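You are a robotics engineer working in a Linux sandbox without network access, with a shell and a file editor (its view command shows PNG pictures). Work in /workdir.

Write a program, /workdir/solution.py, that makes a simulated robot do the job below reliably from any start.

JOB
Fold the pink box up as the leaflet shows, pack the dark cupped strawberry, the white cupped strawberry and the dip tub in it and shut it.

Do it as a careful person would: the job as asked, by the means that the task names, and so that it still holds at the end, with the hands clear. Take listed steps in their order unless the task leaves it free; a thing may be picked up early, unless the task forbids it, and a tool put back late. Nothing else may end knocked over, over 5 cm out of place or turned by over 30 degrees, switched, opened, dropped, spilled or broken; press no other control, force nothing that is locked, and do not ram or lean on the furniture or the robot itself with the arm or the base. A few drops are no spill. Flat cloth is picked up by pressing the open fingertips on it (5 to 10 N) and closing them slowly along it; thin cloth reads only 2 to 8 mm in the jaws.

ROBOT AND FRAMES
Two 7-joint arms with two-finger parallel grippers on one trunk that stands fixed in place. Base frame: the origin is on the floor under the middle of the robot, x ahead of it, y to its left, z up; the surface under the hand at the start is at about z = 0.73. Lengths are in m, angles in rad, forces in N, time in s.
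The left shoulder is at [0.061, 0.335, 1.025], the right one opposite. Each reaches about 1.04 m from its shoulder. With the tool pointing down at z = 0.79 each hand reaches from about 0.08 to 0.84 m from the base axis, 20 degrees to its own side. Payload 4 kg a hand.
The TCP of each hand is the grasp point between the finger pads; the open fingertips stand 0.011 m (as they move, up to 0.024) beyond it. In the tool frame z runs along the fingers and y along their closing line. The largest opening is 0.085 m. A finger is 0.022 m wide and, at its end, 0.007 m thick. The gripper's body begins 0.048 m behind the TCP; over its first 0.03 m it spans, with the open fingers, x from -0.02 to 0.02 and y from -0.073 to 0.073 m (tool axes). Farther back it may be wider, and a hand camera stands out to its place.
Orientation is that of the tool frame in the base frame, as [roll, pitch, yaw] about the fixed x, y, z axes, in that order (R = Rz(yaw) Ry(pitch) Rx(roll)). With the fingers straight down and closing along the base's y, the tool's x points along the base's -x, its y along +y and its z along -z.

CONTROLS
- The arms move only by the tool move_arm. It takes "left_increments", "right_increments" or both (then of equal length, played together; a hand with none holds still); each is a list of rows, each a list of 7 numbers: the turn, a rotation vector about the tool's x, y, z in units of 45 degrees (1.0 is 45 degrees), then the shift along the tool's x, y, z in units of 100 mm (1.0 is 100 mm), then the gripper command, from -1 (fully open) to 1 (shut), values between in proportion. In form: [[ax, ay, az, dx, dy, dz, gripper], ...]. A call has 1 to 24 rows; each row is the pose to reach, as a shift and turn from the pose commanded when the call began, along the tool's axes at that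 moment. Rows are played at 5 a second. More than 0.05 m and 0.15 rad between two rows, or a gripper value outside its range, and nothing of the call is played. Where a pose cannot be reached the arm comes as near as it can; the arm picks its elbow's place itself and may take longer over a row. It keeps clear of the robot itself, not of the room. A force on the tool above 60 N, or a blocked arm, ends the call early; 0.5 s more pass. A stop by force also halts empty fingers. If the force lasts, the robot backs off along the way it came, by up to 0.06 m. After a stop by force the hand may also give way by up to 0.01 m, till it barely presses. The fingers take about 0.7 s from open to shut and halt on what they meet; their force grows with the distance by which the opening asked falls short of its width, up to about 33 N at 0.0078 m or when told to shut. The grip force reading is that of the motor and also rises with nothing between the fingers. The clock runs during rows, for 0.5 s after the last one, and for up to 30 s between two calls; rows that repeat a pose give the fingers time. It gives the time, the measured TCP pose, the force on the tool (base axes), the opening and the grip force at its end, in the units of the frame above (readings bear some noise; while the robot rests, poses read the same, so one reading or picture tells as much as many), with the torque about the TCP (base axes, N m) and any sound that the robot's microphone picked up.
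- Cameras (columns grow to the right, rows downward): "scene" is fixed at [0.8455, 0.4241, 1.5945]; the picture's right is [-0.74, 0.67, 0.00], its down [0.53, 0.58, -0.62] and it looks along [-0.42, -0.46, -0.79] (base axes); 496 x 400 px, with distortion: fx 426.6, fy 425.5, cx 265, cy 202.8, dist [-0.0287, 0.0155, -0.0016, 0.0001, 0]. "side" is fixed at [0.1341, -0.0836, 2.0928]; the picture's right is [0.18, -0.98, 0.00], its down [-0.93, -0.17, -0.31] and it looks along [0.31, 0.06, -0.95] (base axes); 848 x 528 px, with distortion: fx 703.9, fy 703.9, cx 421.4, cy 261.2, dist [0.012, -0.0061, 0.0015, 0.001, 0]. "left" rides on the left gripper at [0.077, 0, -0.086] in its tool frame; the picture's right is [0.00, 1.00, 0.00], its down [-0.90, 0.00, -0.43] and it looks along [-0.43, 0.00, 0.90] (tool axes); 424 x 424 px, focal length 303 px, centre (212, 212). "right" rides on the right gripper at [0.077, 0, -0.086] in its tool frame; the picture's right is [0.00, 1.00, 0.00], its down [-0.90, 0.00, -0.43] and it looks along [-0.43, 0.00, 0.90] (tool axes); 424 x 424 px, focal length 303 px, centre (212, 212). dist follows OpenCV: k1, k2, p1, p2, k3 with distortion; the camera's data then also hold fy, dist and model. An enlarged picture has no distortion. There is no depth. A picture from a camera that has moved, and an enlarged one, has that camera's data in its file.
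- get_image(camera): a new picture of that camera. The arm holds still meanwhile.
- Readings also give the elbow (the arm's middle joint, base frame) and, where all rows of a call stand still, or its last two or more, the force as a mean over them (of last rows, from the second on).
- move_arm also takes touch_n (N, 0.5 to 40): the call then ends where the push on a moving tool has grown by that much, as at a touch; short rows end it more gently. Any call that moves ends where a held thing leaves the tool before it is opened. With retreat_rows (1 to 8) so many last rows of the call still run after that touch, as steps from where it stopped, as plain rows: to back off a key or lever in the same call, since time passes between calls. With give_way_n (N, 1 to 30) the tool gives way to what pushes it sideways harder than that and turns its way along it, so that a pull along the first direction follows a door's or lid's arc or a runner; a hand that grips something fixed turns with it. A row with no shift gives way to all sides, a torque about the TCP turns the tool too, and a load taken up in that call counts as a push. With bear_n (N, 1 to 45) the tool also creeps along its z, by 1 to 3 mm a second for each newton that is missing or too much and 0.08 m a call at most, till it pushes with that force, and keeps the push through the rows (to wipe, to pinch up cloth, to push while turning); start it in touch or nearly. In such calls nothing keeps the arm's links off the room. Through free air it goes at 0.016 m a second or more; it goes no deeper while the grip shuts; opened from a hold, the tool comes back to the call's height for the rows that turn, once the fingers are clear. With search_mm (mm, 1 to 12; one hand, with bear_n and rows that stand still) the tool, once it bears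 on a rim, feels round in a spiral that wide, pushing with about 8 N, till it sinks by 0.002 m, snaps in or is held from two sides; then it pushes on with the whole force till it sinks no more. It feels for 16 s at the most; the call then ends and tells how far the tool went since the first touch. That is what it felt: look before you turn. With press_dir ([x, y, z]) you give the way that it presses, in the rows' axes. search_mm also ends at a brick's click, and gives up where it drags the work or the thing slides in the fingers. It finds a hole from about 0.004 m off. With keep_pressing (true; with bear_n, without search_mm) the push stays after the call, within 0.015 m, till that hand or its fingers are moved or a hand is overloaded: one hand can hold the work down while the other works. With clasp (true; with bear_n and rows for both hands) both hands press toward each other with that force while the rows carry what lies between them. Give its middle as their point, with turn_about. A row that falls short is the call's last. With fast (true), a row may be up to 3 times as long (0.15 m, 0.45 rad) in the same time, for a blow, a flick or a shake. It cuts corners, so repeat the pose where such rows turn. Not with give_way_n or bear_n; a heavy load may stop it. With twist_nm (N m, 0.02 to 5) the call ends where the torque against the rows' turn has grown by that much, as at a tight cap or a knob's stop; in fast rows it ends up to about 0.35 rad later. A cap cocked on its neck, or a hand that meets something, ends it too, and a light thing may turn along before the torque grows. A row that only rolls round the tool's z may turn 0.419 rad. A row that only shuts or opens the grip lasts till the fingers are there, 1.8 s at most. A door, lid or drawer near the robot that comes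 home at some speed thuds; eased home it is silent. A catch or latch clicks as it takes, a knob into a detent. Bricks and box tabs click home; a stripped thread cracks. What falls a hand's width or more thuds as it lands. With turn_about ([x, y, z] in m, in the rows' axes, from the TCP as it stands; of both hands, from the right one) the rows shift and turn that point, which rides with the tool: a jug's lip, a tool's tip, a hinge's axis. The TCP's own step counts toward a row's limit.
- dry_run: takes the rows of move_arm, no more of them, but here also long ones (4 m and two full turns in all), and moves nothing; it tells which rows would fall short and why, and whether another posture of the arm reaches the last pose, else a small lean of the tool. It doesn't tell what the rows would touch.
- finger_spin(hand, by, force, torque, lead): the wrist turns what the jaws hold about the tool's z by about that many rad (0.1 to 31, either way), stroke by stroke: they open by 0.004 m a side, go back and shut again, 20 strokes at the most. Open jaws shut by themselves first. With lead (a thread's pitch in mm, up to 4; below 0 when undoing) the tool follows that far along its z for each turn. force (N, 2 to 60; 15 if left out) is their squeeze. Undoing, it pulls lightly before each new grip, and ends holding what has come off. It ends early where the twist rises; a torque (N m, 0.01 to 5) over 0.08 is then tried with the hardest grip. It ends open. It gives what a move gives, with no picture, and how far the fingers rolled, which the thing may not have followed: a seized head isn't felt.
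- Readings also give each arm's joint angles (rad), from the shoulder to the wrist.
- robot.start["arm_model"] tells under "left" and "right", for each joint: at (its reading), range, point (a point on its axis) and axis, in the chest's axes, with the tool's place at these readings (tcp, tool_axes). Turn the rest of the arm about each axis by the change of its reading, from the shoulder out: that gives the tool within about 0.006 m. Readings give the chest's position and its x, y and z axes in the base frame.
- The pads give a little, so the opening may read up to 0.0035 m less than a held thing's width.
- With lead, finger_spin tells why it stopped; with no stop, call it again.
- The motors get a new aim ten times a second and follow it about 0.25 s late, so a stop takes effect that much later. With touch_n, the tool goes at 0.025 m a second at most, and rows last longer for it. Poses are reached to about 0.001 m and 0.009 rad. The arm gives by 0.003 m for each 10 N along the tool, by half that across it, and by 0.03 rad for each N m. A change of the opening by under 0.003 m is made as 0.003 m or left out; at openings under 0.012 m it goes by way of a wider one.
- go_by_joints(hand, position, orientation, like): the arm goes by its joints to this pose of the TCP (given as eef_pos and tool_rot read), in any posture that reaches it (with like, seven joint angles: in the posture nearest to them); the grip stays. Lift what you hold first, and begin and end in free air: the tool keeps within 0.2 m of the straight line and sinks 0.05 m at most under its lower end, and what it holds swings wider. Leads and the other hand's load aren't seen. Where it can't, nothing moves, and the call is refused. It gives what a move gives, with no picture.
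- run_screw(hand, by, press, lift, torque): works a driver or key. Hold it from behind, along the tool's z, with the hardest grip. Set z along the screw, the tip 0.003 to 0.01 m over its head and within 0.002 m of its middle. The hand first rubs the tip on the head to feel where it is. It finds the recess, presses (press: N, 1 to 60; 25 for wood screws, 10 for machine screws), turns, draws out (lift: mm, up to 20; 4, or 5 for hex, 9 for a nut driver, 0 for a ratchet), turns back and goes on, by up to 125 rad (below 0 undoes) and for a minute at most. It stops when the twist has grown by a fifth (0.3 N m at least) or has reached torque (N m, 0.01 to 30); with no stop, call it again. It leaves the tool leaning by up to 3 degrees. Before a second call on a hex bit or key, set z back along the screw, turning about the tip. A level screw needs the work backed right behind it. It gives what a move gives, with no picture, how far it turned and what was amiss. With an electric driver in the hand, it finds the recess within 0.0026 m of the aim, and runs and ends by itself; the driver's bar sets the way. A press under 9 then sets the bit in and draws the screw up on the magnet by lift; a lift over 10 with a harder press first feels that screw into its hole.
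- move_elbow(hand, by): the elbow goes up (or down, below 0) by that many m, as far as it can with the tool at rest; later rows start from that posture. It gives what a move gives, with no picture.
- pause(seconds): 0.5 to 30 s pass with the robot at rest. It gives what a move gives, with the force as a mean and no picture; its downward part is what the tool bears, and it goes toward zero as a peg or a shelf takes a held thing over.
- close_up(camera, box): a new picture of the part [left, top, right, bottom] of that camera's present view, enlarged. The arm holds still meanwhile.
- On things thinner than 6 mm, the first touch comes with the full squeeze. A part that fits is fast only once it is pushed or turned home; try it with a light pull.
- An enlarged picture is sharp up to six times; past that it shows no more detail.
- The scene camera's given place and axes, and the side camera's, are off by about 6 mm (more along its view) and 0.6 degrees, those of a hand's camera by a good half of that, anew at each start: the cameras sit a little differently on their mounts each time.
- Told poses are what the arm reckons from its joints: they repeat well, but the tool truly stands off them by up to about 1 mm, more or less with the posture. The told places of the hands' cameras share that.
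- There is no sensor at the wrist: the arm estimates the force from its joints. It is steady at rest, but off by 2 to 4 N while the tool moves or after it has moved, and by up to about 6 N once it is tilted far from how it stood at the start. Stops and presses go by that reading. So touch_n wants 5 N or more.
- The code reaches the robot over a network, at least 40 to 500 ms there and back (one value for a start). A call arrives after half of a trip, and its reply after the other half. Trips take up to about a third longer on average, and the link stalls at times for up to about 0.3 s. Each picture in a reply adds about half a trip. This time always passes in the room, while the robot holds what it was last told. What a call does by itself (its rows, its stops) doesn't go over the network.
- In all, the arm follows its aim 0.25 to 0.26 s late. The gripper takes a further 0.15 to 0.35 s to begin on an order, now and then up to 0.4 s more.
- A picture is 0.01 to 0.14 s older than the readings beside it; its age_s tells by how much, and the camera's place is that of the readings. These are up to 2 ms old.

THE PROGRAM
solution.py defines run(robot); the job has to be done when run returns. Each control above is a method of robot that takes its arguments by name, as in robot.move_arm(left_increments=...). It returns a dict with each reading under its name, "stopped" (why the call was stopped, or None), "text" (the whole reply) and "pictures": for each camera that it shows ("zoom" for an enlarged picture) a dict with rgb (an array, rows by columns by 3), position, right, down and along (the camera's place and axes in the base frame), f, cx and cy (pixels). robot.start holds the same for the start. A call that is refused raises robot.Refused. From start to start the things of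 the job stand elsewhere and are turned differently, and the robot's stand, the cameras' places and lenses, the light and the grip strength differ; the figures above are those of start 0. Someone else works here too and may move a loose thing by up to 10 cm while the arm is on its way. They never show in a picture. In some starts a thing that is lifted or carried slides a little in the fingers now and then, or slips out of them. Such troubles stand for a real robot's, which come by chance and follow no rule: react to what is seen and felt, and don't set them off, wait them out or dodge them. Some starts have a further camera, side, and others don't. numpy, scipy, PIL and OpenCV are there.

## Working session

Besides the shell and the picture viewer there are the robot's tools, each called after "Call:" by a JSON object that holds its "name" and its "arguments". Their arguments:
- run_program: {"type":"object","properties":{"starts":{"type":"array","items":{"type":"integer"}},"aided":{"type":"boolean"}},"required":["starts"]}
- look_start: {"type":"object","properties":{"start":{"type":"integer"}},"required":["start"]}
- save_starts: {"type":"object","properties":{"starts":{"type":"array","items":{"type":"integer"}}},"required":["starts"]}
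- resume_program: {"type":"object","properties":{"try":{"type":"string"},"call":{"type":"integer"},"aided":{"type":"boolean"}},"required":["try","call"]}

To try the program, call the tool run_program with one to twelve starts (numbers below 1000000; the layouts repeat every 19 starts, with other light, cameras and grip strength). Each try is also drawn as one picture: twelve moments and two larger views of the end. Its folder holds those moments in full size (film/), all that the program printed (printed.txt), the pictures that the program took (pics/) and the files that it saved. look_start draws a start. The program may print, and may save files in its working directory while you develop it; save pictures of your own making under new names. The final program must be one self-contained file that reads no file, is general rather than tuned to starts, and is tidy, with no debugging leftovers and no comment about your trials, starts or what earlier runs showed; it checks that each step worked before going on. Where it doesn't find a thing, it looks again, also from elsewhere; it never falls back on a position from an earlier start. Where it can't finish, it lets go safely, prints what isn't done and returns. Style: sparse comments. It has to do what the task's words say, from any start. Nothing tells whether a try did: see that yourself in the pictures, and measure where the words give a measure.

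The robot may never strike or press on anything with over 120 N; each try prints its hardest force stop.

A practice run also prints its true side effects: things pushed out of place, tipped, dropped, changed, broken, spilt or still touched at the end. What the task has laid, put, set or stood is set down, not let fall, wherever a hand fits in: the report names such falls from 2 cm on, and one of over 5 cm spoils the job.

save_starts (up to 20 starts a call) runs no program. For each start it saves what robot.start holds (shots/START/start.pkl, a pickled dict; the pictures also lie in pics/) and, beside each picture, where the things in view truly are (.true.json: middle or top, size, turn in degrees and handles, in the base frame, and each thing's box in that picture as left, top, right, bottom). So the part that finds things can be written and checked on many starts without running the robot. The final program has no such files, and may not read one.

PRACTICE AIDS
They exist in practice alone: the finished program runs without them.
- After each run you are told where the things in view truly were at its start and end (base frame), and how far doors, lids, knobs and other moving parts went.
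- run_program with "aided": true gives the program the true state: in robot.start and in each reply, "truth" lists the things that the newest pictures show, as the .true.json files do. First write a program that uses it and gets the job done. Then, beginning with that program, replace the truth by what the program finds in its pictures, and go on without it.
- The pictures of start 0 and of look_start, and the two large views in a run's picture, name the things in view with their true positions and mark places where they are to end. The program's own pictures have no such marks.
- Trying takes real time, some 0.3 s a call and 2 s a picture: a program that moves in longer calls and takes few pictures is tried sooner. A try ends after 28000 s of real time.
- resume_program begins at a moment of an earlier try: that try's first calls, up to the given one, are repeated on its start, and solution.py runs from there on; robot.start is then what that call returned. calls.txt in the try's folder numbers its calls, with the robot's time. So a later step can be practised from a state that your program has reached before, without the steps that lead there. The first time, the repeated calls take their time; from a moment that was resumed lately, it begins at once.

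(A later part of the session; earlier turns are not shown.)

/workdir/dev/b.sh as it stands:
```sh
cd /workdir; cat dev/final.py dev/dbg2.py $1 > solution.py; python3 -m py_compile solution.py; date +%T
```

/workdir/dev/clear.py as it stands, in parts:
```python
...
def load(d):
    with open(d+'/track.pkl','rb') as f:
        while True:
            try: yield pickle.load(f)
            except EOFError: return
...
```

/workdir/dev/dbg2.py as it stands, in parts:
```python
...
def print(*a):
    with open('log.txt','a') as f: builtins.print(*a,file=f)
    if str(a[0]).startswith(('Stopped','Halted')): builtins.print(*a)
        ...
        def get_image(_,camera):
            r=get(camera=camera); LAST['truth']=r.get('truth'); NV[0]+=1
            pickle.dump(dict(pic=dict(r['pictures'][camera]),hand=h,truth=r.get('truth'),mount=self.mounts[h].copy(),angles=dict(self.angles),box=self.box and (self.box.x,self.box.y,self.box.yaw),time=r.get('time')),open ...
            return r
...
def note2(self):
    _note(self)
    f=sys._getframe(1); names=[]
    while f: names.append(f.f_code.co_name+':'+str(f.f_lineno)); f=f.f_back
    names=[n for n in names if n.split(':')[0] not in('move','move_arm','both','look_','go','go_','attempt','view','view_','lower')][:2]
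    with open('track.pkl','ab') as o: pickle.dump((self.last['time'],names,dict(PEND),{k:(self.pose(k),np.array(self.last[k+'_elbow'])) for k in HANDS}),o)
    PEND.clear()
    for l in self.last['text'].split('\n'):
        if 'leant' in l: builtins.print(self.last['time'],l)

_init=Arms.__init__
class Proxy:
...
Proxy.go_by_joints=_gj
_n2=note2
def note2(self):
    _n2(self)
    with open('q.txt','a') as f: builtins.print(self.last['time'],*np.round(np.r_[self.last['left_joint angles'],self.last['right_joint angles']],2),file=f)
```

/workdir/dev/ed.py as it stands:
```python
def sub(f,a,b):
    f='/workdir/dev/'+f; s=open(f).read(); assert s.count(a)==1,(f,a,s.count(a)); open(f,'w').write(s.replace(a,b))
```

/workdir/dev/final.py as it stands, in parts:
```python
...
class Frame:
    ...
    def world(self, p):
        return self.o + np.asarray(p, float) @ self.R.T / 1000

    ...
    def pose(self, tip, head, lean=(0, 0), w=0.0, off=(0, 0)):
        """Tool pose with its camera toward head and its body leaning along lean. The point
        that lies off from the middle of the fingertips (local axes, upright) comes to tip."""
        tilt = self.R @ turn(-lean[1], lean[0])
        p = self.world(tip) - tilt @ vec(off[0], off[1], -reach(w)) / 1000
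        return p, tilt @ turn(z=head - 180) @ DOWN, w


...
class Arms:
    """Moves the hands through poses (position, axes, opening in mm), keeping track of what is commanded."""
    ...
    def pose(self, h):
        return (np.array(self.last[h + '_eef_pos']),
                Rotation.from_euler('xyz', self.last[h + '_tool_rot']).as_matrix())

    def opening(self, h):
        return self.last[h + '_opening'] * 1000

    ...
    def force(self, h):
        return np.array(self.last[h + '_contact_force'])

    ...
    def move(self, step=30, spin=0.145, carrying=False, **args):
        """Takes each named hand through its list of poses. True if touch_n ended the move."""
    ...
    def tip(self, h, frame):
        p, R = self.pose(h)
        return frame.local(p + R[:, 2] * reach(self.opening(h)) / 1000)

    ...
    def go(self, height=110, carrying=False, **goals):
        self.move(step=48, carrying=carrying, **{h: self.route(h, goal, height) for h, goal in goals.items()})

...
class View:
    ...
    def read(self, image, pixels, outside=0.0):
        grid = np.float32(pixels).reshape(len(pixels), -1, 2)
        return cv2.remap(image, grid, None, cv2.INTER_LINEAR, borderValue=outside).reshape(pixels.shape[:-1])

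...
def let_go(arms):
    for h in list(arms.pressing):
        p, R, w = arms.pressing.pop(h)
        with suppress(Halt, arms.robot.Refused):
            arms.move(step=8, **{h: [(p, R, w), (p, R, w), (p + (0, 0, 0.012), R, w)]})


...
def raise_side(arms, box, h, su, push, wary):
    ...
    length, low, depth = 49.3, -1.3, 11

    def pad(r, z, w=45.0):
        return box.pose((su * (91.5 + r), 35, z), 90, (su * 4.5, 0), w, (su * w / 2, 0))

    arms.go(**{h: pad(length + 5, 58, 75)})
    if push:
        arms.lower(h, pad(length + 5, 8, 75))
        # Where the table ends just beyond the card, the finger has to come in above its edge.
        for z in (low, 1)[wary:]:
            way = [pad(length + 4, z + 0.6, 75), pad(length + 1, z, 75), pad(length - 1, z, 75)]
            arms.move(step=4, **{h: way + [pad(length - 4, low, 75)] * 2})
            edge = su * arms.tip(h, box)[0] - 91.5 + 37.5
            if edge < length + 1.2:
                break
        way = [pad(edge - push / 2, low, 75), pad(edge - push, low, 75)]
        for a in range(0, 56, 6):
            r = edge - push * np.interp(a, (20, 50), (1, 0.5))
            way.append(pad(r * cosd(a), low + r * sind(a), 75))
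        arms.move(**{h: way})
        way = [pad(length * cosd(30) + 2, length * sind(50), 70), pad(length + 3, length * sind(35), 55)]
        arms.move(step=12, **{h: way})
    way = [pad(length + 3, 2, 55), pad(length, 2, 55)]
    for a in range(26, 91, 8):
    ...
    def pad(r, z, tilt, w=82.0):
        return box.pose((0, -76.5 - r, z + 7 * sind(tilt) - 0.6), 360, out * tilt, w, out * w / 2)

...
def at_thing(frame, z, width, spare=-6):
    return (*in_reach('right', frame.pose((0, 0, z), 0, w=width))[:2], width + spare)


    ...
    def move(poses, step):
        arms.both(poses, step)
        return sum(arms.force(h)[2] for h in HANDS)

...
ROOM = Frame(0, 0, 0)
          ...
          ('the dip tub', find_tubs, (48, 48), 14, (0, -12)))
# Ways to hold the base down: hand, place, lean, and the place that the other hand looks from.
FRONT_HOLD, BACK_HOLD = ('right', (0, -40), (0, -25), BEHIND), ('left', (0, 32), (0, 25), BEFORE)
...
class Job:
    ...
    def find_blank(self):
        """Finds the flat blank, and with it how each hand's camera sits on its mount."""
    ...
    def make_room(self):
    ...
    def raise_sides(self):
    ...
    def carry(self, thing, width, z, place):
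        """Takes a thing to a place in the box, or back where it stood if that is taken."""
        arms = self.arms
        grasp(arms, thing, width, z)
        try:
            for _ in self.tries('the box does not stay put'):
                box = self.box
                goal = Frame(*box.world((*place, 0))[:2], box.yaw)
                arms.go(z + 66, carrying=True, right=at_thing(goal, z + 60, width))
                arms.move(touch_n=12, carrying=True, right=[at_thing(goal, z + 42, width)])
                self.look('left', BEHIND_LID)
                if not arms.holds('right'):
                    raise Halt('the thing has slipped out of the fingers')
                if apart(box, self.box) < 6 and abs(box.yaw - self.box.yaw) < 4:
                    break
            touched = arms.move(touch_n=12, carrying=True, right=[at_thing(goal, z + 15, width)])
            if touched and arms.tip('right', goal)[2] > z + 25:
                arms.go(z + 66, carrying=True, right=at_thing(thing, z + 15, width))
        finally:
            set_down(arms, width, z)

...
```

View /workdir/view/c.png

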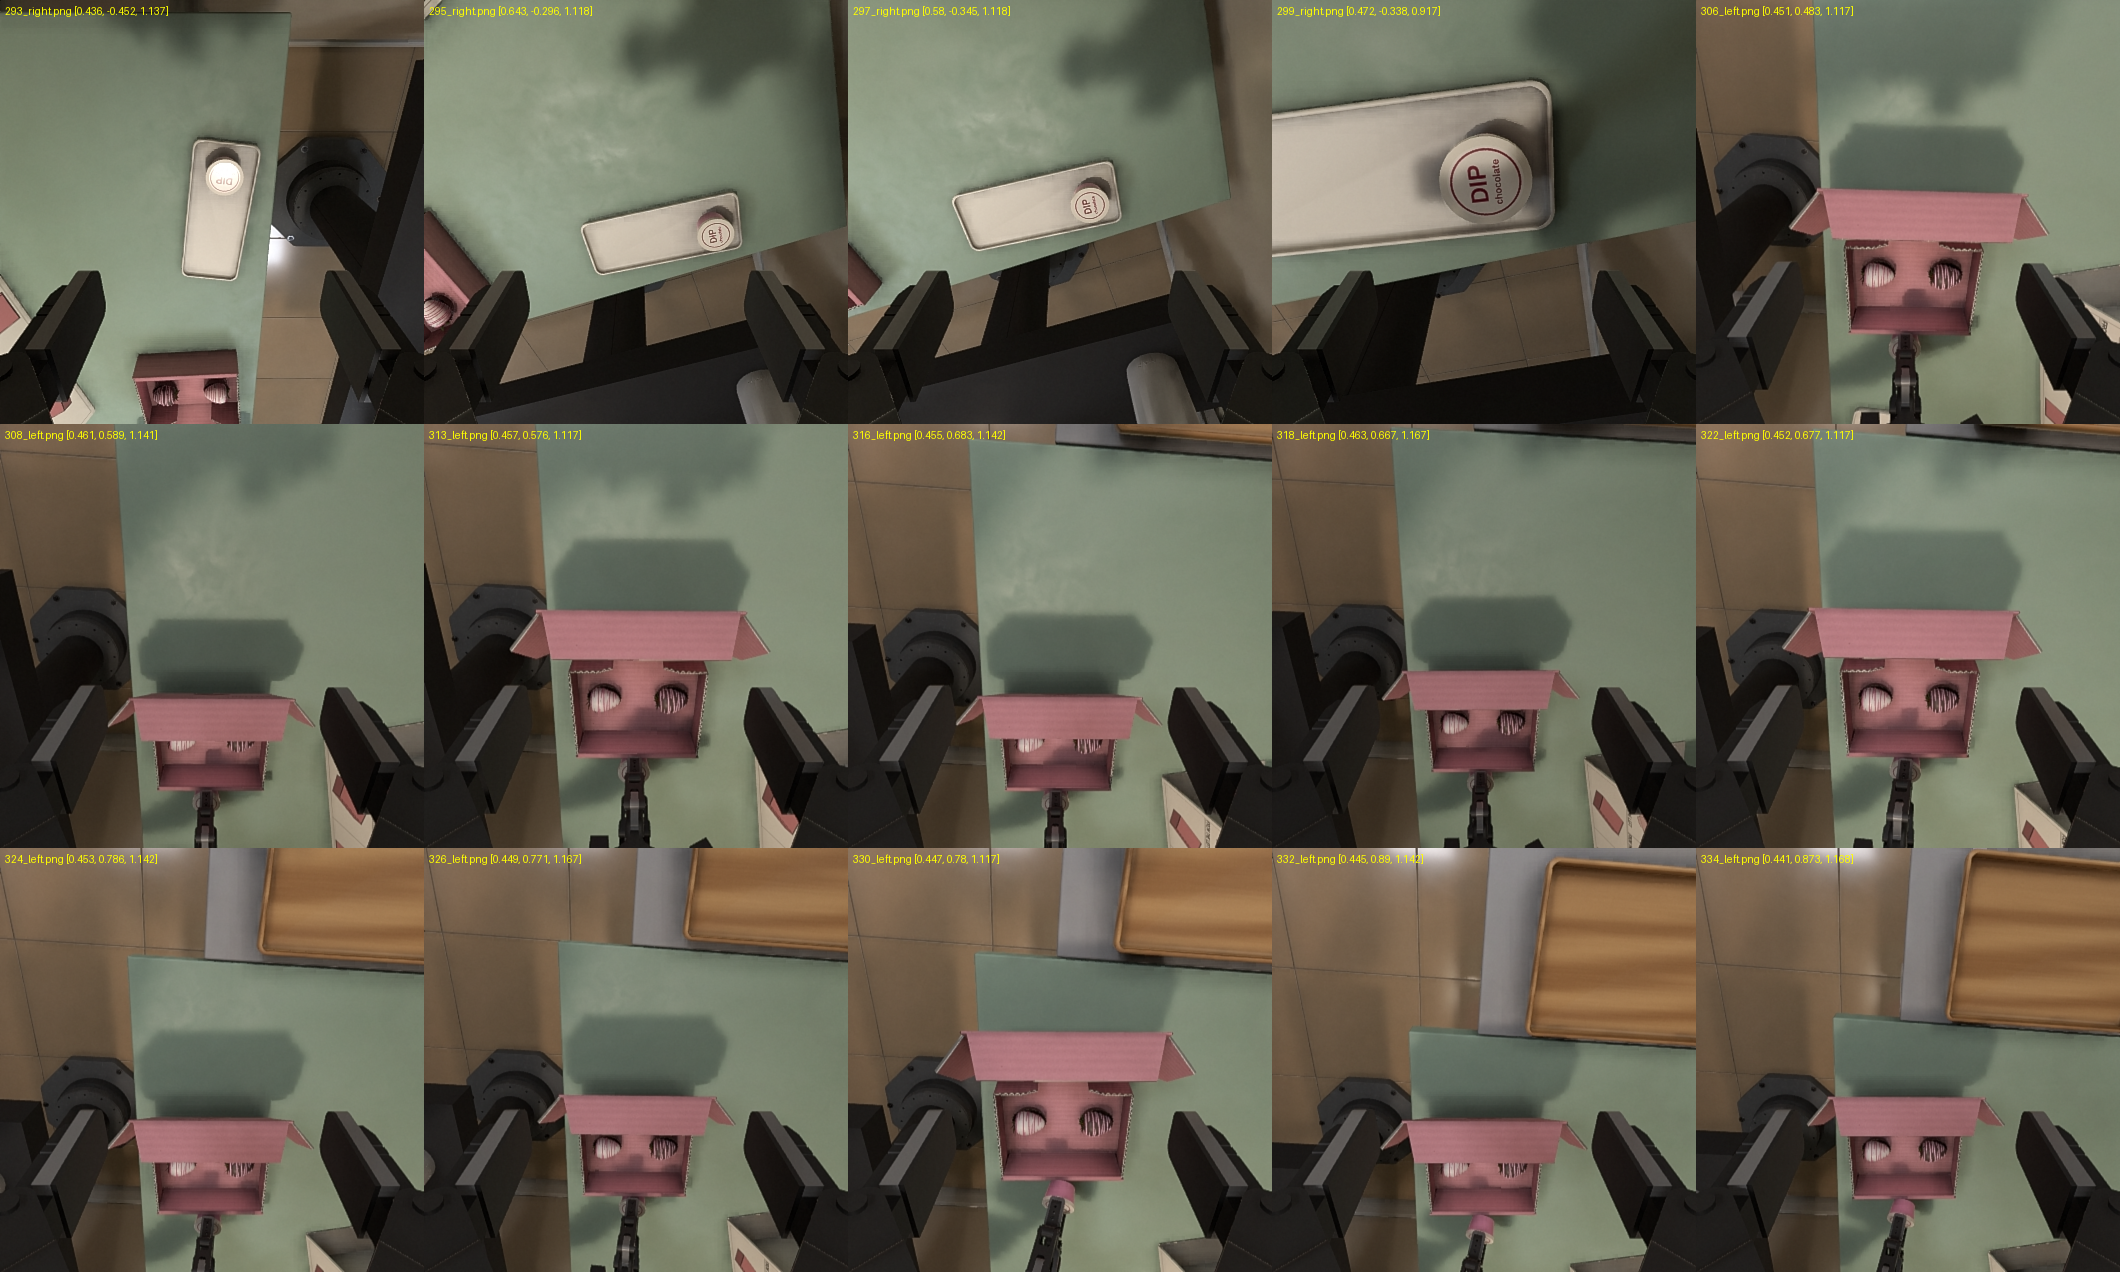

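```bash
cd /workdir && sed -n 248,262p runs/093_start877017/calls.txt | tr '\n' ';'; cat > solution.py <<'EOF'
import numpy as np
def run(robot):
    s=robot.start
    print(s['time'],'tcp',s['right_eef_pos'],'open',s['right_opening'],'grip',s['right_gripper_force'],s['right_contact_force'],s['stopped'])
    for c in ('right','scene'):
        r=robot.get_image(camera=c)
        for t in r['truth']:
            if t['name'] in('dip tub','pink box'): print(c,{k:v for k,v in t.items() if k not in('box','handles')})
EOF
```

```text
248 567.1 s get_image;249 570.4 s move_arm;250 570.5 s get_image;251 572.4 s move_arm;252 572.5 s get_image;253 574.9 s move_arm;254 575.1 s get_image;255 576.4 s move_arm;256 578.9 s move_arm;257 581.0 s move_arm;258 584.3 s move_arm;259 585.6 s move_arm;260 586.9 s move_arm;261 587.0 s get_image;262 589.2 s move_arm;
```

Call:
{"name": "resume_program", "arguments": {"try": "093_start877017", "call": 258, "aided": true}}

```text
start 877017: the program ran to its end; ended at 585 s after 2 calls; force stops 0; side effects: order dip is still touched; picture: runs/094_start877017/film.png
truly, at the start (base frame, m): pink box middle [0.476, 0.107, 0.731], turned 4.0 degrees; dark cupped strawberry middle [0.436, -0.187, 0.752], turned 83.0 degrees; pink box inside top [0.475, 0.109, 0.733], turned 4.0 degrees; white cupped strawberry middle [0.428, -0.256, 0.752], turned 83.0 degrees; dip tub middle [0.42, -0.326, 0.749], turned -7.0 degrees; order tray middle [0.428, -0.256, 0.735], turned -7.0 degrees; pink box front wall middle [0.483, 0.006, 0.731], turned to -0.0 degrees (shut 90.0, open 0.0); pink box left side middle [0.36, 0.098, 0.731], turned to -0.0 degrees (shut 90.0, open 0.0); pink box inner wall middle [0.487, -0.049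, 0.731], turned to 0.0 degrees (shut 90.0, open 0.0); pink box wall top middle [0.485, -0.022, 0.731], turned to -0.0 degrees (shut 90.0, open 0.0); pink box back wall middle [0.468, 0.208, 0.731], turned to -0.0 degrees (shut 90.0, open 0.0); pink box left front ear middle [0.368, -0.004, 0.731], turned to -0.0 degrees (shut 90.0, open 0.0); pink box right side middle [0.591, 0.116, 0.731], turned to 0.0 degrees (shut 90.0, open 0.0); pink box left back ear middle [0.352, 0.199, 0.731], turned to 0.0 degrees (shut 90.0, open 0.0); pink box right front ear middle [0.599, 0.014, 0.731], turned to -0.0 degrees (shut 90.0, open 0.0); pink box right back ear middle [0.584, 0.216, 0.731], turned to 0.0 degrees (shut 90.0, open 0.0)
truly, at the end (base frame, m): pink box middle [0.481, 0.194, 0.731], turned 3.0 degrees; dark cupped strawberry middle [0.531, 0.205, 0.751], turned 93.0 degrees; pink box inside top [0.481, 0.196, 0.733], turned 3.0 degrees; white cupped strawberry middle [0.43, 0.201, 0.751], turned 90.0 degrees; dip tub middle [0.478, 0.095, 0.793], turned 16.0 degrees; pink box wall top middle [0.485, 0.121, 0.781], turned to 88.6 degrees (shut 90.0, open 0.0); pink box front wall middle [0.485, 0.117, 0.756], turned to 89.4 degrees (shut 90.0, open 0.0); pink box inner wall middle [0.484, 0.125, 0.757], turned to 90.6 degrees (shut 90.0, open 0.0); pink box left front ear middle [0.423, 0.118, 0.755], turned to 89.6 degrees (shut 90.0, open 0.0); pink box right front ear middle [0.546, 0.124, 0.755], turned to 89.6 degrees (shut 90.0, open 0.0); pink box lid flap middle [0.472, 0.373, 0.896], turned to 80.5 degrees (shut 90.0, open 0.0); pink box left side middle [0.39, 0.19, 0.756], turned to 91.4 degrees (shut 90.0, open 0.0); pink box right side middle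 [0.572, 0.199, 0.756], turned to 91.4 degrees (shut 90.0, open 0.0); pink box left back ear middle [0.414, 0.264, 0.755], turned to 91.0 degrees (shut 90.0, open 0.0); pink box right back ear middle [0.541, 0.27, 0.755], turned to 90.3 degrees (shut 90.0, open 0.0); pink box back wall middle [0.476, 0.289, 0.748], turned to 41.4 degrees (shut 90.0, open 0.0)
truly, parts that move: pink box front wall turns from 90 (shut) to 0 (open) degrees: -0 at the start, -0 to 90.6 on the way, 89.4 at the end; pink box left side turns from 90 (shut) to 0 (open) degrees: -0 at the start, -0 to 160.1 on the way, 91.4 at the end; pink box inner wall turns from 90 (shut) to 0 (open) degrees: 0 at the start, -0.7 to 108.8 on the way, 90.6 at the end; pink box wall top turns from 90 (shut) to 0 (open) degrees: -0 at the start, -0.3 to 91.9 on the way, 88.6 at the end; pink box back wall turns from 90 (shut) to 0 (open) degrees: -0 at the start, -0 to 90.5 on the way, 41.4 at the end; pink box left front ear turns from 90 (shut) to 0 (open) degrees: -0 at the start, -75.5 to 159 on the way, 89.6 at the end; pink box right side turns from 90 (shut) to 0 (open) degrees: 0 at the start, 0 to 159.9 on the way, 91.4 at the end; pink box left back ear turns from 90 (shut) to 0 (open) degrees: 0 at the start, -75.5 to 159.9 on the way, 91 at the end
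584.3 tcp [0.4789, 0.0959, 0.8257] open 0.0477 grip 21.8 [0.1, 0.8, 0.6] None
right {'name': 'pink box', 'centre': [0.481, 0.194, 0.731], 'size': [0.183, 0.153, 0.003], 'yaw': 3.0, 'tilt': 0, 'foot_top_z': [0.73, 0.733]}
right {'name': 'dip tub', 'centre': [0.478, 0.095, 0.793], 'size': [0.048, 0.048, 0.031], 'yaw': 16.0, 'tilt': 4, 'foot_top_z': [0.775, 0.81]}
scene {'name': 'pink box', 'centre': [0.481, 0.194, 0.731], 'size': [0.183, 0.153, 0.003], 'yaw': 3.0, 'tilt': 0, 'foot_top_z': [0.73, 0.733]}
scene {'name': 'dip tub', 'centre': [0.478, 0.095, 0.793], 'size': [0.048, 0.048, 0.031], 'yaw': 16.0, 'tilt': 4, 'foot_top_z': [0.775, 0.81]}
```

```bash
cd /workdir && python3 - <<'EOF'
import sys; sys.path.insert(0,'dev')
from ed import sub
sub('final.py','''                arms.go(z + 66, carrying=True, right=at_thing(goal, z + 60, width))
''','''                arms.go(CARRY, carrying=True, right=at_thing(goal, z + 68, width))
''')
sub('final.py','''            if touched and arms.tip('right', goal)[2] > z + 25:
                arms.go(z + 66, carrying=True, right=at_thing(thing, z + 15, width))
''','''            if touched and arms.tip('right', goal)[2] > z + 26:
                arms.go(CARRY, carrying=True, right=at_thing(thing, z + 30, width))
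''')
sub('final.py','''# Ways to hold the base down''','''# Height of the TCP at which a thing clears the walls even if it has slid down to the fingertips.
CARRY = 112
# Ways to hold the base down''')
s=open('dev/dbg2.py').read()
s=s.replace("""_n2=note2
def note2(self):
    _n2(self)
    with open('q.txt','a') as f: builtins.print(self.last['time'],*np.round(np.r_[self.last['left_joint angles'],self.last['right_joint angles']],2),file=f)
""","")
s=s.replace("""    PEND.clear()
""","""    PEND.clear()
    with open('q.txt','a') as f: builtins.print(self.last['time'],*np.round(np.r_[self.last['left_joint angles'],self.last['right_joint angles']],2),file=f)
    if self.last['stopped']: print('   stop at',names,'F',self.force('left'),self.force('right'))
    if names[0].startswith(('carry','set_down','grasp')): print('   ',self.last['time'],names[0],'tip',round(self.tip('right',ROOM)[2],1),'w',round(self.opening('right'),1),'F',self.force('right'))
""")
open('dev/dbg2.py','w').write(s)
EOF
sh dev/b.sh
```

```text
10:55:34
```

Call:
{"name": "run_program", "arguments": {"starts": [877017,542084], "aided": true}}

```text
start 877017: the program ran to its end; ended at 657 s after 287 calls; force stops 0; side effects: none; picture: runs/095_start877017/film.png
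truly, at the start (base frame, m): pink box middle [0.476, 0.107, 0.731], turned 4.0 degrees; dark cupped strawberry middle [0.436, -0.187, 0.752], turned 83.0 degrees; pink box inside top [0.475, 0.109, 0.733], turned 4.0 degrees; white cupped strawberry middle [0.428, -0.256, 0.752], turned 83.0 degrees; dip tub middle [0.42, -0.326, 0.749], turned -7.0 degrees; order tray middle [0.428, -0.256, 0.735], turned -7.0 degrees; pink box front wall middle [0.483, 0.006, 0.731], turned to -0.0 degrees (shut 90.0, open 0.0); pink box left side middle [0.36, 0.098, 0.731], turned to -0.0 degrees (shut 90.0, open 0.0); pink box inner wall middle [0.487, -0.049, 0.731], turned to 0.0 degrees (shut 90.0, open 0.0); pink box wall top middle [0.485, -0.022, 0.731], turned to -0.0 degrees (shut 90.0, open 0.0); pink box back wall middle [0.468, 0.208, 0.731], turned to -0.0 degrees (shut 90.0, open 0.0); pink box left front ear middle [0.368, -0.004, 0.731], turned to -0.0 degrees (shut 90.0, open 0.0); pink box right side middle [0.591, 0.116, 0.731], turned to 0.0 degrees (shut 90.0, open 0.0); pink box left back ear middle [0.352, 0.199, 0.731], turned to 0.0 degrees (shut 90.0, open 0.0); pink box right front ear middle [0.599, 0.014, 0.731], turned to -0.0 degrees (shut 90.0, open 0.0); pink box right back ear middle [0.584, 0.216, 0.731], turned to 0.0 degrees (shut 90.0, open 0.0)
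truly, at the end (base frame, m): pink box middle [0.478, 0.1, 0.731], turned 3.0 degrees; dark cupped strawberry middle [0.528, 0.119, 0.751], turned 92.0 degrees; pink box inside top [0.478, 0.102, 0.733], turned 3.0 degrees; white cupped strawberry middle [0.428, 0.113, 0.751], turned 91.0 degrees; dip tub middle [0.479, 0.09, 0.748], turned 50.0 degrees; order tray middle [0.428, -0.256, 0.735], turned -7.0 degrees; pink box back wall middle [0.473, 0.176, 0.756], turned to 90.5 degrees (shut 90.0, open 0.0); pink box left back ear middle [0.41, 0.169, 0.755], turned to 91.3 degrees (shut 90.0, open 0.0); pink box lid middle [0.477, 0.104, 0.779], turned to 90.8 degrees (shut 90.0, open 0.0); pink box left lid wing middle [0.39, 0.097, 0.76], turned to 88.1 degrees (shut 90.0, open 0.0); pink box left side middle [0.387, 0.095, 0.756], turned to 91.2 degrees (shut 90.0, open 0.0); pink box right lid wing middle [0.565, 0.107, 0.76], turned to 87.9 degrees (shut 90.0, open 0.0); pink box right side middle [0.569, 0.105, 0.756], turned to 89.9 degrees (shut 90.0, open 0.0)
truly, parts that move: pink box front wall turns from 90 (shut) to 0 (open) degrees: -0 at the start, -0 to 90.6 on the way, 89.4 at the end; pink box left side turns from 90 (shut) to 0 (open) degrees: -0 at the start, -0 to 160 on the way, 91.2 at the end; pink box inner wall turns from 90 (shut) to 0 (open) degrees: 0 at the start, -1.5 to 108.9 on the way, 89 at the end; pink box wall top turns from 90 (shut) to 0 (open) degrees: -0 at the start, -0 to 97.8 on the way, 90.2 at the end; pink box back wall turns from 90 (shut) to 0 (open) degrees: -0 at the start, -0 to 90.5 on the way, 90.5 at the end; pink box left front ear turns from 90 (shut) to 0 (open) degrees: -0 at the start, -75.3 to 159.2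 on the way, 89.6 at the end; pink box right side turns from 90 (shut) to 0 (open) degrees: 0 at the start, 0 to 160.3 on the way, 89.9 at the end; pink box left back ear turns from 90 (shut) to 0 (open) degrees: 0 at the start, -75.3 to 160 on the way, 91.3 at the end

start 542084: the program ran to its end; ended at 692 s after 306 calls; force stops 0; side effects: none; picture: runs/095_start542084/film.png
truly, at the start (base frame, m): pink box middle [0.418, -0.07, 0.731], turned -3.0 degrees; dark cupped strawberry middle [0.506, -0.324, 0.752], turned -170.0 degrees; pink box inside top [0.418, -0.068, 0.733], turned -3.0 degrees; white cupped strawberry middle [0.575, -0.311, 0.752], turned -170.0 degrees; dip tub middle [0.643, -0.298, 0.749], turned 100.0 degrees; order tray middle [0.575, -0.311, 0.735], turned 100.0 degrees; pink box right back ear middle [0.539, 0.025, 0.731], turned to 0.0 degrees (shut 90.0, open 0.0); pink box right side middle [0.534, -0.076, 0.731], turned to 0.0 degrees (shut 90.0, open 0.0); box leaflet middle [0.798, 0.013, 0.863], turned -94.0 degrees; pink box back wall middle [0.424, 0.031, 0.731], turned to -0.0 degrees (shut 90.0, open 0.0); pink box inner wall middle [0.411, -0.226, 0.731], turned to 0.0 degrees (shut 90.0, open 0.0); pink box right lid wing middle [0.534, 0.125, 0.731], turned to 0.0 degrees (shut 90.0, open 0.0); pink box right front ear middle [0.529, -0.178, 0.731], turned to -0.0 degrees (shut 90.0, open 0.0); pink box wall top middle [0.412, -0.199, 0.731], turned to -0.0 degrees (shut 90.0, open 0.0); pink box lid middle [0.428, 0.127, 0.731], turned to 0.0 degrees (shut 90.0, open 0.0); pink box front wall middle [0.413, -0.171, 0.731], turned to -0.0 degrees (shut 90.0, open 0.0)
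truly, at the end (base frame, m): pink box middle [0.445, -0.054, 0.731], turned -3.0 degrees; dark cupped strawberry middle [0.494, -0.042, 0.751], turned -95.0 degrees; pink box inside top [0.445, -0.052, 0.733], turned -3.0 degrees; white cupped strawberry middle [0.394, -0.035, 0.751], turned -97.0 degrees; dip tub middle [0.444, -0.064, 0.748], turned 148.0 degrees; order tray middle [0.575, -0.311, 0.735], turned 100.0 degrees; pink box wall top middle [0.441, -0.127, 0.78], turned to 93.5 degrees (shut 90.0, open 0.0); pink box front wall middle [0.441, -0.131, 0.756], turned to 89.4 degrees (shut 90.0, open 0.0); pink box right front ear middle [0.503, -0.131, 0.755], turned to 89.6 degrees (shut 90.0, open 0.0); pink box inner wall middle [0.441, -0.124, 0.756], turned to 85.6 degrees (shut 90.0, open 0.0); pink box lid flap middle [0.441, -0.12, 0.758], turned to 89.7 degrees (shut 90.0, open 0.0); pink box left front ear middle [0.379, -0.124, 0.756], turned to 89.6 degrees (shut 90.0, open 0.0); pink box lid middle [0.445, -0.049, 0.779], turned to 90.6 degrees (shut 90.0, open 0.0); pink box right lid wing middle [0.533, -0.057, 0.76], turned to 88.1 degrees (shut 90.0, open 0.0); pink box right side middle [0.536, -0.059, 0.756], turned to 91.3 degrees (shut 90.0, open 0.0); pink box left lid wing middle [0.358, -0.048, 0.76], turned to 88.0 degrees (shut 90.0, open 0.0)
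truly, parts that move: pink box right back ear turns from 90 (shut) to 0 (open) degrees: 0 at the start, -76.9 to 157.9 on the way, 90.1 at the end; pink box right side turns from 90 (shut) to 0 (open) degrees: 0 at the start, 0 to 160.4 on the way, 91.3 at the end; pink box back wall turns from 90 (shut) to 0 (open) degrees: -0 at the start, -0 to 90.5 on the way, 90.5 at the end; pink box inner wall turns from 90 (shut) to 0 (open) degrees: 0 at the start, -1.6 to 109.1 on the way, 85.6 at the end; pink box right lid wing turns from 90 (shut) to 0 (open) degrees: 0 at the start, 0 to 111.6 on the way, 88.1 at the end; pink box right front ear turns from 90 (shut) to 0 (open) degrees: -0 at the start, -77 to 157.4 on the way, 89.6 at the end; pink box wall top turns from 90 (shut) to 0 (open) degrees: -0 at the start, -0 to 98.2 on the way, 93.5 at the end; pink box lid turns from 90 (shut) to 0 (open) degrees: 0 at the start, -0.4 to 90.6 on the way, 90.6 at the end
```

```bash
cd /workdir && grep -E "carry|set_down|grasp" runs/095_start877017/log.txt | grep -v "stop at" | cut -c1-100; python3 - <<'EOF'
import re
def L(d): return [(int(l.split()[0]),float(l.split()[1]),l.split()[3]) for l in open(f'/workdir/runs/{d}/calls.txt') if l[0].isdigit()]
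a,b=L('093_start542084'),L('095_start542084')
def seg(a):
    out=[];n=0;t0=0
    for i,t,k in a:
        if k=='get_image': out.append(f'{i}@{t:.0f}:{n}'); n=0
        else: n+=1
    return ' '.join(out)
print(seg(a)); print(seg(b))
EOF
grep -E "look" runs/095_start542084/log.txt | cut -c1-110 | head -34
```

```text
    501.4 grasp:809 tip 63.6 w 58.0 F [-0.9  0.2 -0.2]
    504.1 grasp:810 tip 12.9 w 58.0 F [-2.   0.5  1.2]
    506.0 grasp:811 tip 10.2 w 40.3 F [-2.   0.3  1.3]
    509.1 carry:1151 tip 78.1 w 40.3 F [-1.9  0.5  0.8]
    510.8 carry:1152 tip 51.5 w 40.3 F [ 0.6 -1.   0.9]
    514.2 carry:1158 tip 24.7 w 40.3 F [ 0.3  0.4 -0.9]
    515.9 set_down:820 tip 9.5 w 40.3 F [-0.5  3.2 -0.1]
    517.4 set_down:822 tip 11.6 w 53.1 F [-0.5  3.  -0.3]
    519.0 set_down:823 tip 81.4 w 53.1 F [-0.7  0.8  0.8]
    537.0 grasp:809 tip 62.3 w 58.4 F [-2.6  0.9 -0.1]
    539.6 grasp:810 tip 12.9 w 58.4 F [-1.  -0.3  1.2]
    541.5 grasp:811 tip 9.9 w 40.3 F [-1.1 -0.4  1.3]
    544.8 carry:1151 tip 77.3 w 40.3 F [-1.4  1.5  0.6]
    546.5 carry:1152 tip 51.1 w 40.3 F [-0.4  0.5  0.4]
    549.9 carry:1158 tip 23.9 w 40.3 F [-0.5  1.   1.5]
    551.6 set_down:820 tip 8.7 w 40.3 F [-0.7  1.7  1.5]
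    552.9 set_down:822 tip 11.1 w 54.4 F [-0.8  1.5  0.9]
    554.7 set_down:823 tip 81.8 w 54.4 F [-2.1  1.9  1.1]
    569.1 grasp:809 tip 63.7 w 64.5 F [-0.3  0.2  1.1]
    571.6 grasp:810 tip 17.5 w 64.5 F [-0.4  0.7  1.6]
    573.0 grasp:811 tip 14.0 w 48.1 F [-0.9  0.9  2.1]
    576.5 carry:1151 tip 82.8 w 48.1 F [-0.6  0.7 -1.1]
    578.1 carry:1152 tip 56.0 w 48.1 F [-0.5  0.1 -0.3]
    582.4 carry:1158 tip 28.9 w 48.1 F [-2.2  1.5 -0.5]
    583.7 set_down:820 tip 13.1 w 48.1 F [-2.9  0.6  1.1]
    585.0 set_down:822 tip 14.5 w 60.5 F [-1.2  1.7 -0.7]
    586.6 set_down:823 tip 85.3 w 60.5 F [-2.4  2.3  1.4]
3@10:2 5@13:1 9@21:3 12@28:2 14@31:1 16@36:1 22@50:5 24@52:1 31@62:6 39@76:7 51@105:11 54@109:2 61@120:6 73@149:11 76@154:2 83@164:6 90@183:6 97@203:6 100@208:2 107@219:6 114@237:6 121@256:6 125@264:3 129@273:3 141@310:11 155@349:13 158@354:2 165@365:6 182@418:16 190@440:7 198@460:7 216@513:17 219@518:2 221@522:1 223@526:1 225@529:1 232@543:6 238@554:5 240@557:1 242@561:1 244@564:1 251@576:6 257@587:5 259@591:1 261@593:1 263@595:1 270@606:6 276@617:5 287@650:10 299@674:11
3@10:2 5@13:1 9@22:3 12@29:2 14@32:1 16@37:1 22@50:5 24@52:1 31@63:6 44@93:12 56@122:11 59@125:2 66@136:6 78@165:11 81@170:2 88@180:6 95@198:6 102@216:6 105@222:2 112@233:6 119@251:6 126@270:6 130@278:3 134@286:3 146@323:11 160@358:13 163@364:2 170@375:6 187@428:16 195@451:7 203@472:7 221@524:17 224@530:2 226@534:1 228@537:1 230@540:1 237@554:6 243@564:5 245@568:1 247@571:1 249@574:1 256@587:6 262@598:5 264@602:1 266@604:1 268@606:1 275@618:6 281@628:5 292@662:10 304@685:11
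50 v7 look 1.00  err [0.8 0.9 0. ] 
52 v8 look 1.00  err [1.  0.8 0. ] 
63 v9 look 1.00  err [ 1.   0.6 -0.1] 
93 v10 look 1.00  err [ 0.9  0.9 -0.1] ls=-0/0 lfe=-0/0 lbe=-33/0
121 v11 look 1.00  err [ 0.8  0.7 -0.2] ls=94/94 lfe=-42/-43 lbe=-44/-43
125 v12 look 1.00  err [ 0.7  1.1 -0. ] 
136 v13 look 1.00  err [ 0.7  1.  -0. ] 
165 v14 look 1.00  err [0.7 0.5 0. ] rs=93/94 rfe=-42/-42 rbe=-43/-42
170 v15 look 1.00  err [ 0.9  0.6 -0.1] 
180 v16 look 1.00  err [ 0.9  0.5 -0. ] 
198 v17 look 1.00  err [ 0.8  0.7 -0. ] rs=84/84 rbe=91/90
216 v18 look 1.00  err [ 1.   0.7 -0. ] ls=86/86 lbe=91/90
222 v19 look 1.00  err [-1.5  1.2 -0.2] 
233 v20 look 1.00  err [-1.1  1.  -0.2] 
251 v21 look 1.00  err [-0.8  1.  -0.1] ls=85/86 lfe=90/93
270 v22 look 1.00  err [-1.4  1.2 -0.2] rs=84/86 rfe=90/90
278 v23 look 1.00  err [-1.2  1.1 -0.1] rs=91/92
286 v24 look 1.00  err [-1.   1.1 -0.1] ls=91/92
323 v25 look 1.00  err [-1.1  1.1 -0.3] front=48/42 rim=0/10
358 v26 look 1.00  err [-1.   0.9 -0.1] front=89/89
364 v27 look 1.00  err [0.9 1.6 0.1] 
374 v28 look 1.00  err [1.  1.4 0. ] 
428 v29 look 1.00  err [ 1.   1.1 -0.1] back=41/41 lid=8/nan
451 v30 look 1.00  err [ 0.9  1.  -0.1] back=42/41 lid=6/nan rw=47/nan
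472 v31 look 1.00  err [1.2 0.5 0. ] back=41/41 lid=6/nan lw=48/nan
524 v32 look 1.00  err [1.  2.7 0.2] back=47/45 lid=14/nan flap=82/80
530 v33 look 1.00  err [-1.4  0.4 -0.1] 
553 v37 look 1.00  err [0.9 2.1 0.1] 
564 v38 look 1.00  err [-1.5  0.3 -0. ] 
587 v42 look 1.00  err [1.3 2.1 0.2] 
598 v43 look 1.00  err [-1.5  0.5 -0. ] 
617 v47 look 1.00  err [1.1 2.2 0.1] 
628 v48 look 1.00  err [-1.5  0.4 -0. ] 
661 v49 look 1.00  err [-1.1  0.7 -0. ] back=92/nan lid=58/60 lw=50/89 rw=50/90
```

```bash
cd /workdir && sed -n 31,52p runs/093_start542084/calls.txt | tr '\n' ';'; echo; sed -n 31,57p runs/095_start542084/calls.txt | tr '\n' ';'; echo; awk '/^63 v9/,/^121 v11/' runs/095_start542084/log.txt | cut -c1-200; python3 - <<'EOF'
import sys; sys.argv=['x']
exec(open('/workdir/dev/clear.py').read().split("if __name__")[0])
np.set_printoptions(precision=1,suppress=True,linewidth=200)
for t,names,pend,after in load('/workdir/runs/095_start542084'):
    if 63<t<122 and 'left' in pend:
        (p,R),e=after['left']; a=pend['left'][-1]
        print(t,names[0],len(pend['left']),'aim',a[0]*1000,'miss',(p-a[0])*1000,'w',round(a[2]))
EOF
python3 - <<'EOF'
import pickle
from PIL import Image
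W=Image.new('RGB',(424*3,424))
for i,n in enumerate((9,10,11)):
    W.paste(Image.fromarray(pickle.load(open(f'/workdir/runs/095_start542084/v{n:03d}.pkl','rb'))['pic']['rgb']),(424*i,0))
W.save('/workdir/view/c.png')
EOF
```

```text
31 62.4 s get_image;32 64.7 s move_arm;33 67.5 s move_arm;34 69.7 s move_arm;35 71.2 s move_arm;36 72.0 s move_arm;37 73.3 s move_arm;38 75.9 s move_arm;39 76.0 s get_image;40 78.7 s move_arm;41 81.3 s move_arm;42 83.2 s move_arm;43 86.2 s move_arm;44 88.4 s move_arm;45 93.2 s move_arm;46 94.5 s move_arm;47 95.5 s move_arm;48 100.2 s pause;49 102.1 s move_arm;50 104.5 s move_arm;51 104.7 s get_image;52 107.0 s move_arm;
31 63.0 s get_image;32 65.3 s move_arm;33 67.9 s move_arm;34 69.9 s move_arm;35 72.0 s move_arm;36 75.0 s move_arm;37 76.4 s move_arm;38 81.3 s move_arm;39 82.5 s move_arm;40 83.5 s move_arm;41 88.2 s pause;42 90.2 s move_arm;43 92.7 s move_arm;44 92.9 s get_image;45 95.5 s move_arm;46 98.2 s move_arm;47 100.0 s move_arm;48 103.1 s move_arm;49 104.6 s move_arm;50 109.4 s move_arm;51 111.2 s move_arm;52 112.2 s move_arm;53 116.9 s pause;54 118.9 s move_arm;55 121.3 s move_arm;56 121.5 s get_image;57 123.8 s move_arm;
63 v9 look 1.00  err [ 1.   0.6 -0.1] 
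93 v10 look 1.00  err [ 0.9  0.9 -0.1] ls=-0/0 lfe=-0/0 lbe=-33/0
121 v11 look 1.00  err [ 0.8  0.7 -0.2] ls=94/94 lfe=-42/-43 lbe=-44/-43
65.3 raise_side:590 7 aim [336.8  -8.8 805.2] miss [-0.7 -0.2  0.4] w 75
67.9 raise_side:592 2 aim [336.8  -8.8 755.2] miss [-0.8 -0.2 -0. ] w 75
69.9 raise_side:596 7 aim [345.8  -9.1 745.9] miss [-7.3  0.1 -0. ] w 75
72.0 raise_side:596 7 aim [345.8  -9.1 745.9] miss [-2.2 -0.   2.5] w 75
75.0 raise_side:604 12 aim [366.7  -9.7 779.5] miss [-0.8  0.1  0.9] w 75
76.4 raise_side:606 4 aim [328.4  -8.6 780.1] miss [-1.2  0.3  0.3] w 55
81.3 raise_side:613 21 aim [413.1 -11.1 762.3] miss [-0.8  0.3  0.1] w 45
82.5 raise_side:617 3 aim [415.4 -11.4 768.2] miss [-0.4  0.2  0.5] w 45
83.5 raise_side:617 2 aim [414.9 -11.4 767.8] miss [-0.4  0.2  0. ] w 45
90.2 raise_side:619 6 aim [361.6  -9.6 814.6] miss [-1.  -0.7  0.3] w 45
92.7 look:982 9 aim [449.1  82.9 950.5] miss [-0.1  0.5  0.5] w 85
95.5 raise_side:590 7 aim [336.8  -8.5 805.2] miss [-0.4 -0.4 -0.1] w 75
98.2 raise_side:592 2 aim [336.8  -8.5 755.2] miss [-0.3  0.   0.5] w 75
100.0 raise_side:596 6 aim [345.7  -8.8 745.9] miss [-3.2 -0.   0.9] w 75
103.1 raise_side:604 12 aim [366.4  -9.4 779.9] miss [-6.4  1.5 -1.1] w 75
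104.6 raise_side:606 4 aim [328.4  -8.3 780.1] miss [-1.3  0.6 -0.4] w 55
109.4 raise_side:613 21 aim [413.1 -10.8 762.3] miss [-3.4 -1.1 12.2] w 45
111.2 raise_side:617 3 aim [417.9  -9.8 756.3] miss [-1.6 -2.5 10.5] w 45
112.2 raise_side:617 2 aim [416.1  -8.3 757.8] miss [-1.7 -4.   8.8] w 45
118.9 raise_side:619 6 aim [361.5  -9.3 814.6] miss [-0.6 -0.2  0.1] w 45
121.3 look:982 9 aim [449.1  83.1 950.5] miss [-0.1  0.3 -0.2] w 85
```

View /workdir/view/c.png

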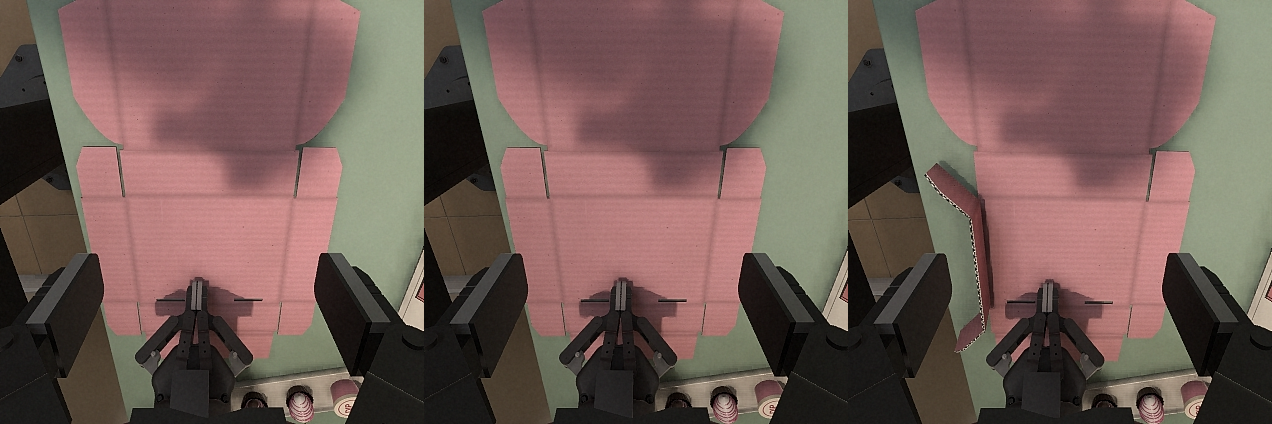

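```bash
cd /workdir && python3 - <<'EOF'
import sys; sys.path.insert(0,'dev')
from ed import sub
sub('final.py','''        # Where the table ends just beyond the card, the finger has to come in above its edge.
        for z in (low, 1)[wary:]:
            way = [pad(length + 4, z + 0.6, 75), pad(length + 1, z, 75), pad(length - 1, z, 75)]
            arms.move(step=4, **{h: way + [pad(length - 4, low, 75)] * 2})
            edge = su * arms.tip(h, box)[0] - 91.5 + 37.5
            if edge < length + 1.2:
                break
''','''        # Where the table ends just beyond the card, the finger has to come in above its edge.
        z = 1 if wary else low
        way = [pad(length + 4, z + 0.6, 75), pad(length + 1, z, 75), pad(length - 1, z, 75)]
        arms.move(step=4, touch_n=35, **{h: way + [pad(length - 4, low, 75)] * 2})
        edge = su * arms.tip(h, box)[0] - 91.5 + 37.5
''')
EOF
cat > dev/x_sides.py <<'EOF'
_rs=raise_side
def raise_side(arms,box,h,su,push,wary):
    w=box.world((su*(91.5+49.3+3),35,0)); print('   side',su,'push',push,'room',round(float(J[0].room[int((w[1]+0.6)*250+.5),int(w[0]*250+.5)]),1))
    return _rs(arms,box,h,su,push,True)
J=[]
_tip=Arms.tip
def tip_(self,h,frame):
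    r=_tip(self,h,frame)
    if sys._getframe(1).f_code.co_name=='raise_side': print('   edge',round(abs(r[0])-91.5+37.5-49.3,1),'miss',(self.pose(h)[0]-self.aim[h][0])*1000,'F',self.force(h),self.last['stopped'])
    return r
Arms.tip=tip_
def run(robot):
    job=Job(robot); J.append(job); job.find_blank(); job.make_room(); job.raise_sides(); let_go(job.arms)
EOF
sh dev/b.sh dev/x_sides.py
```

```text
11:09:12
```

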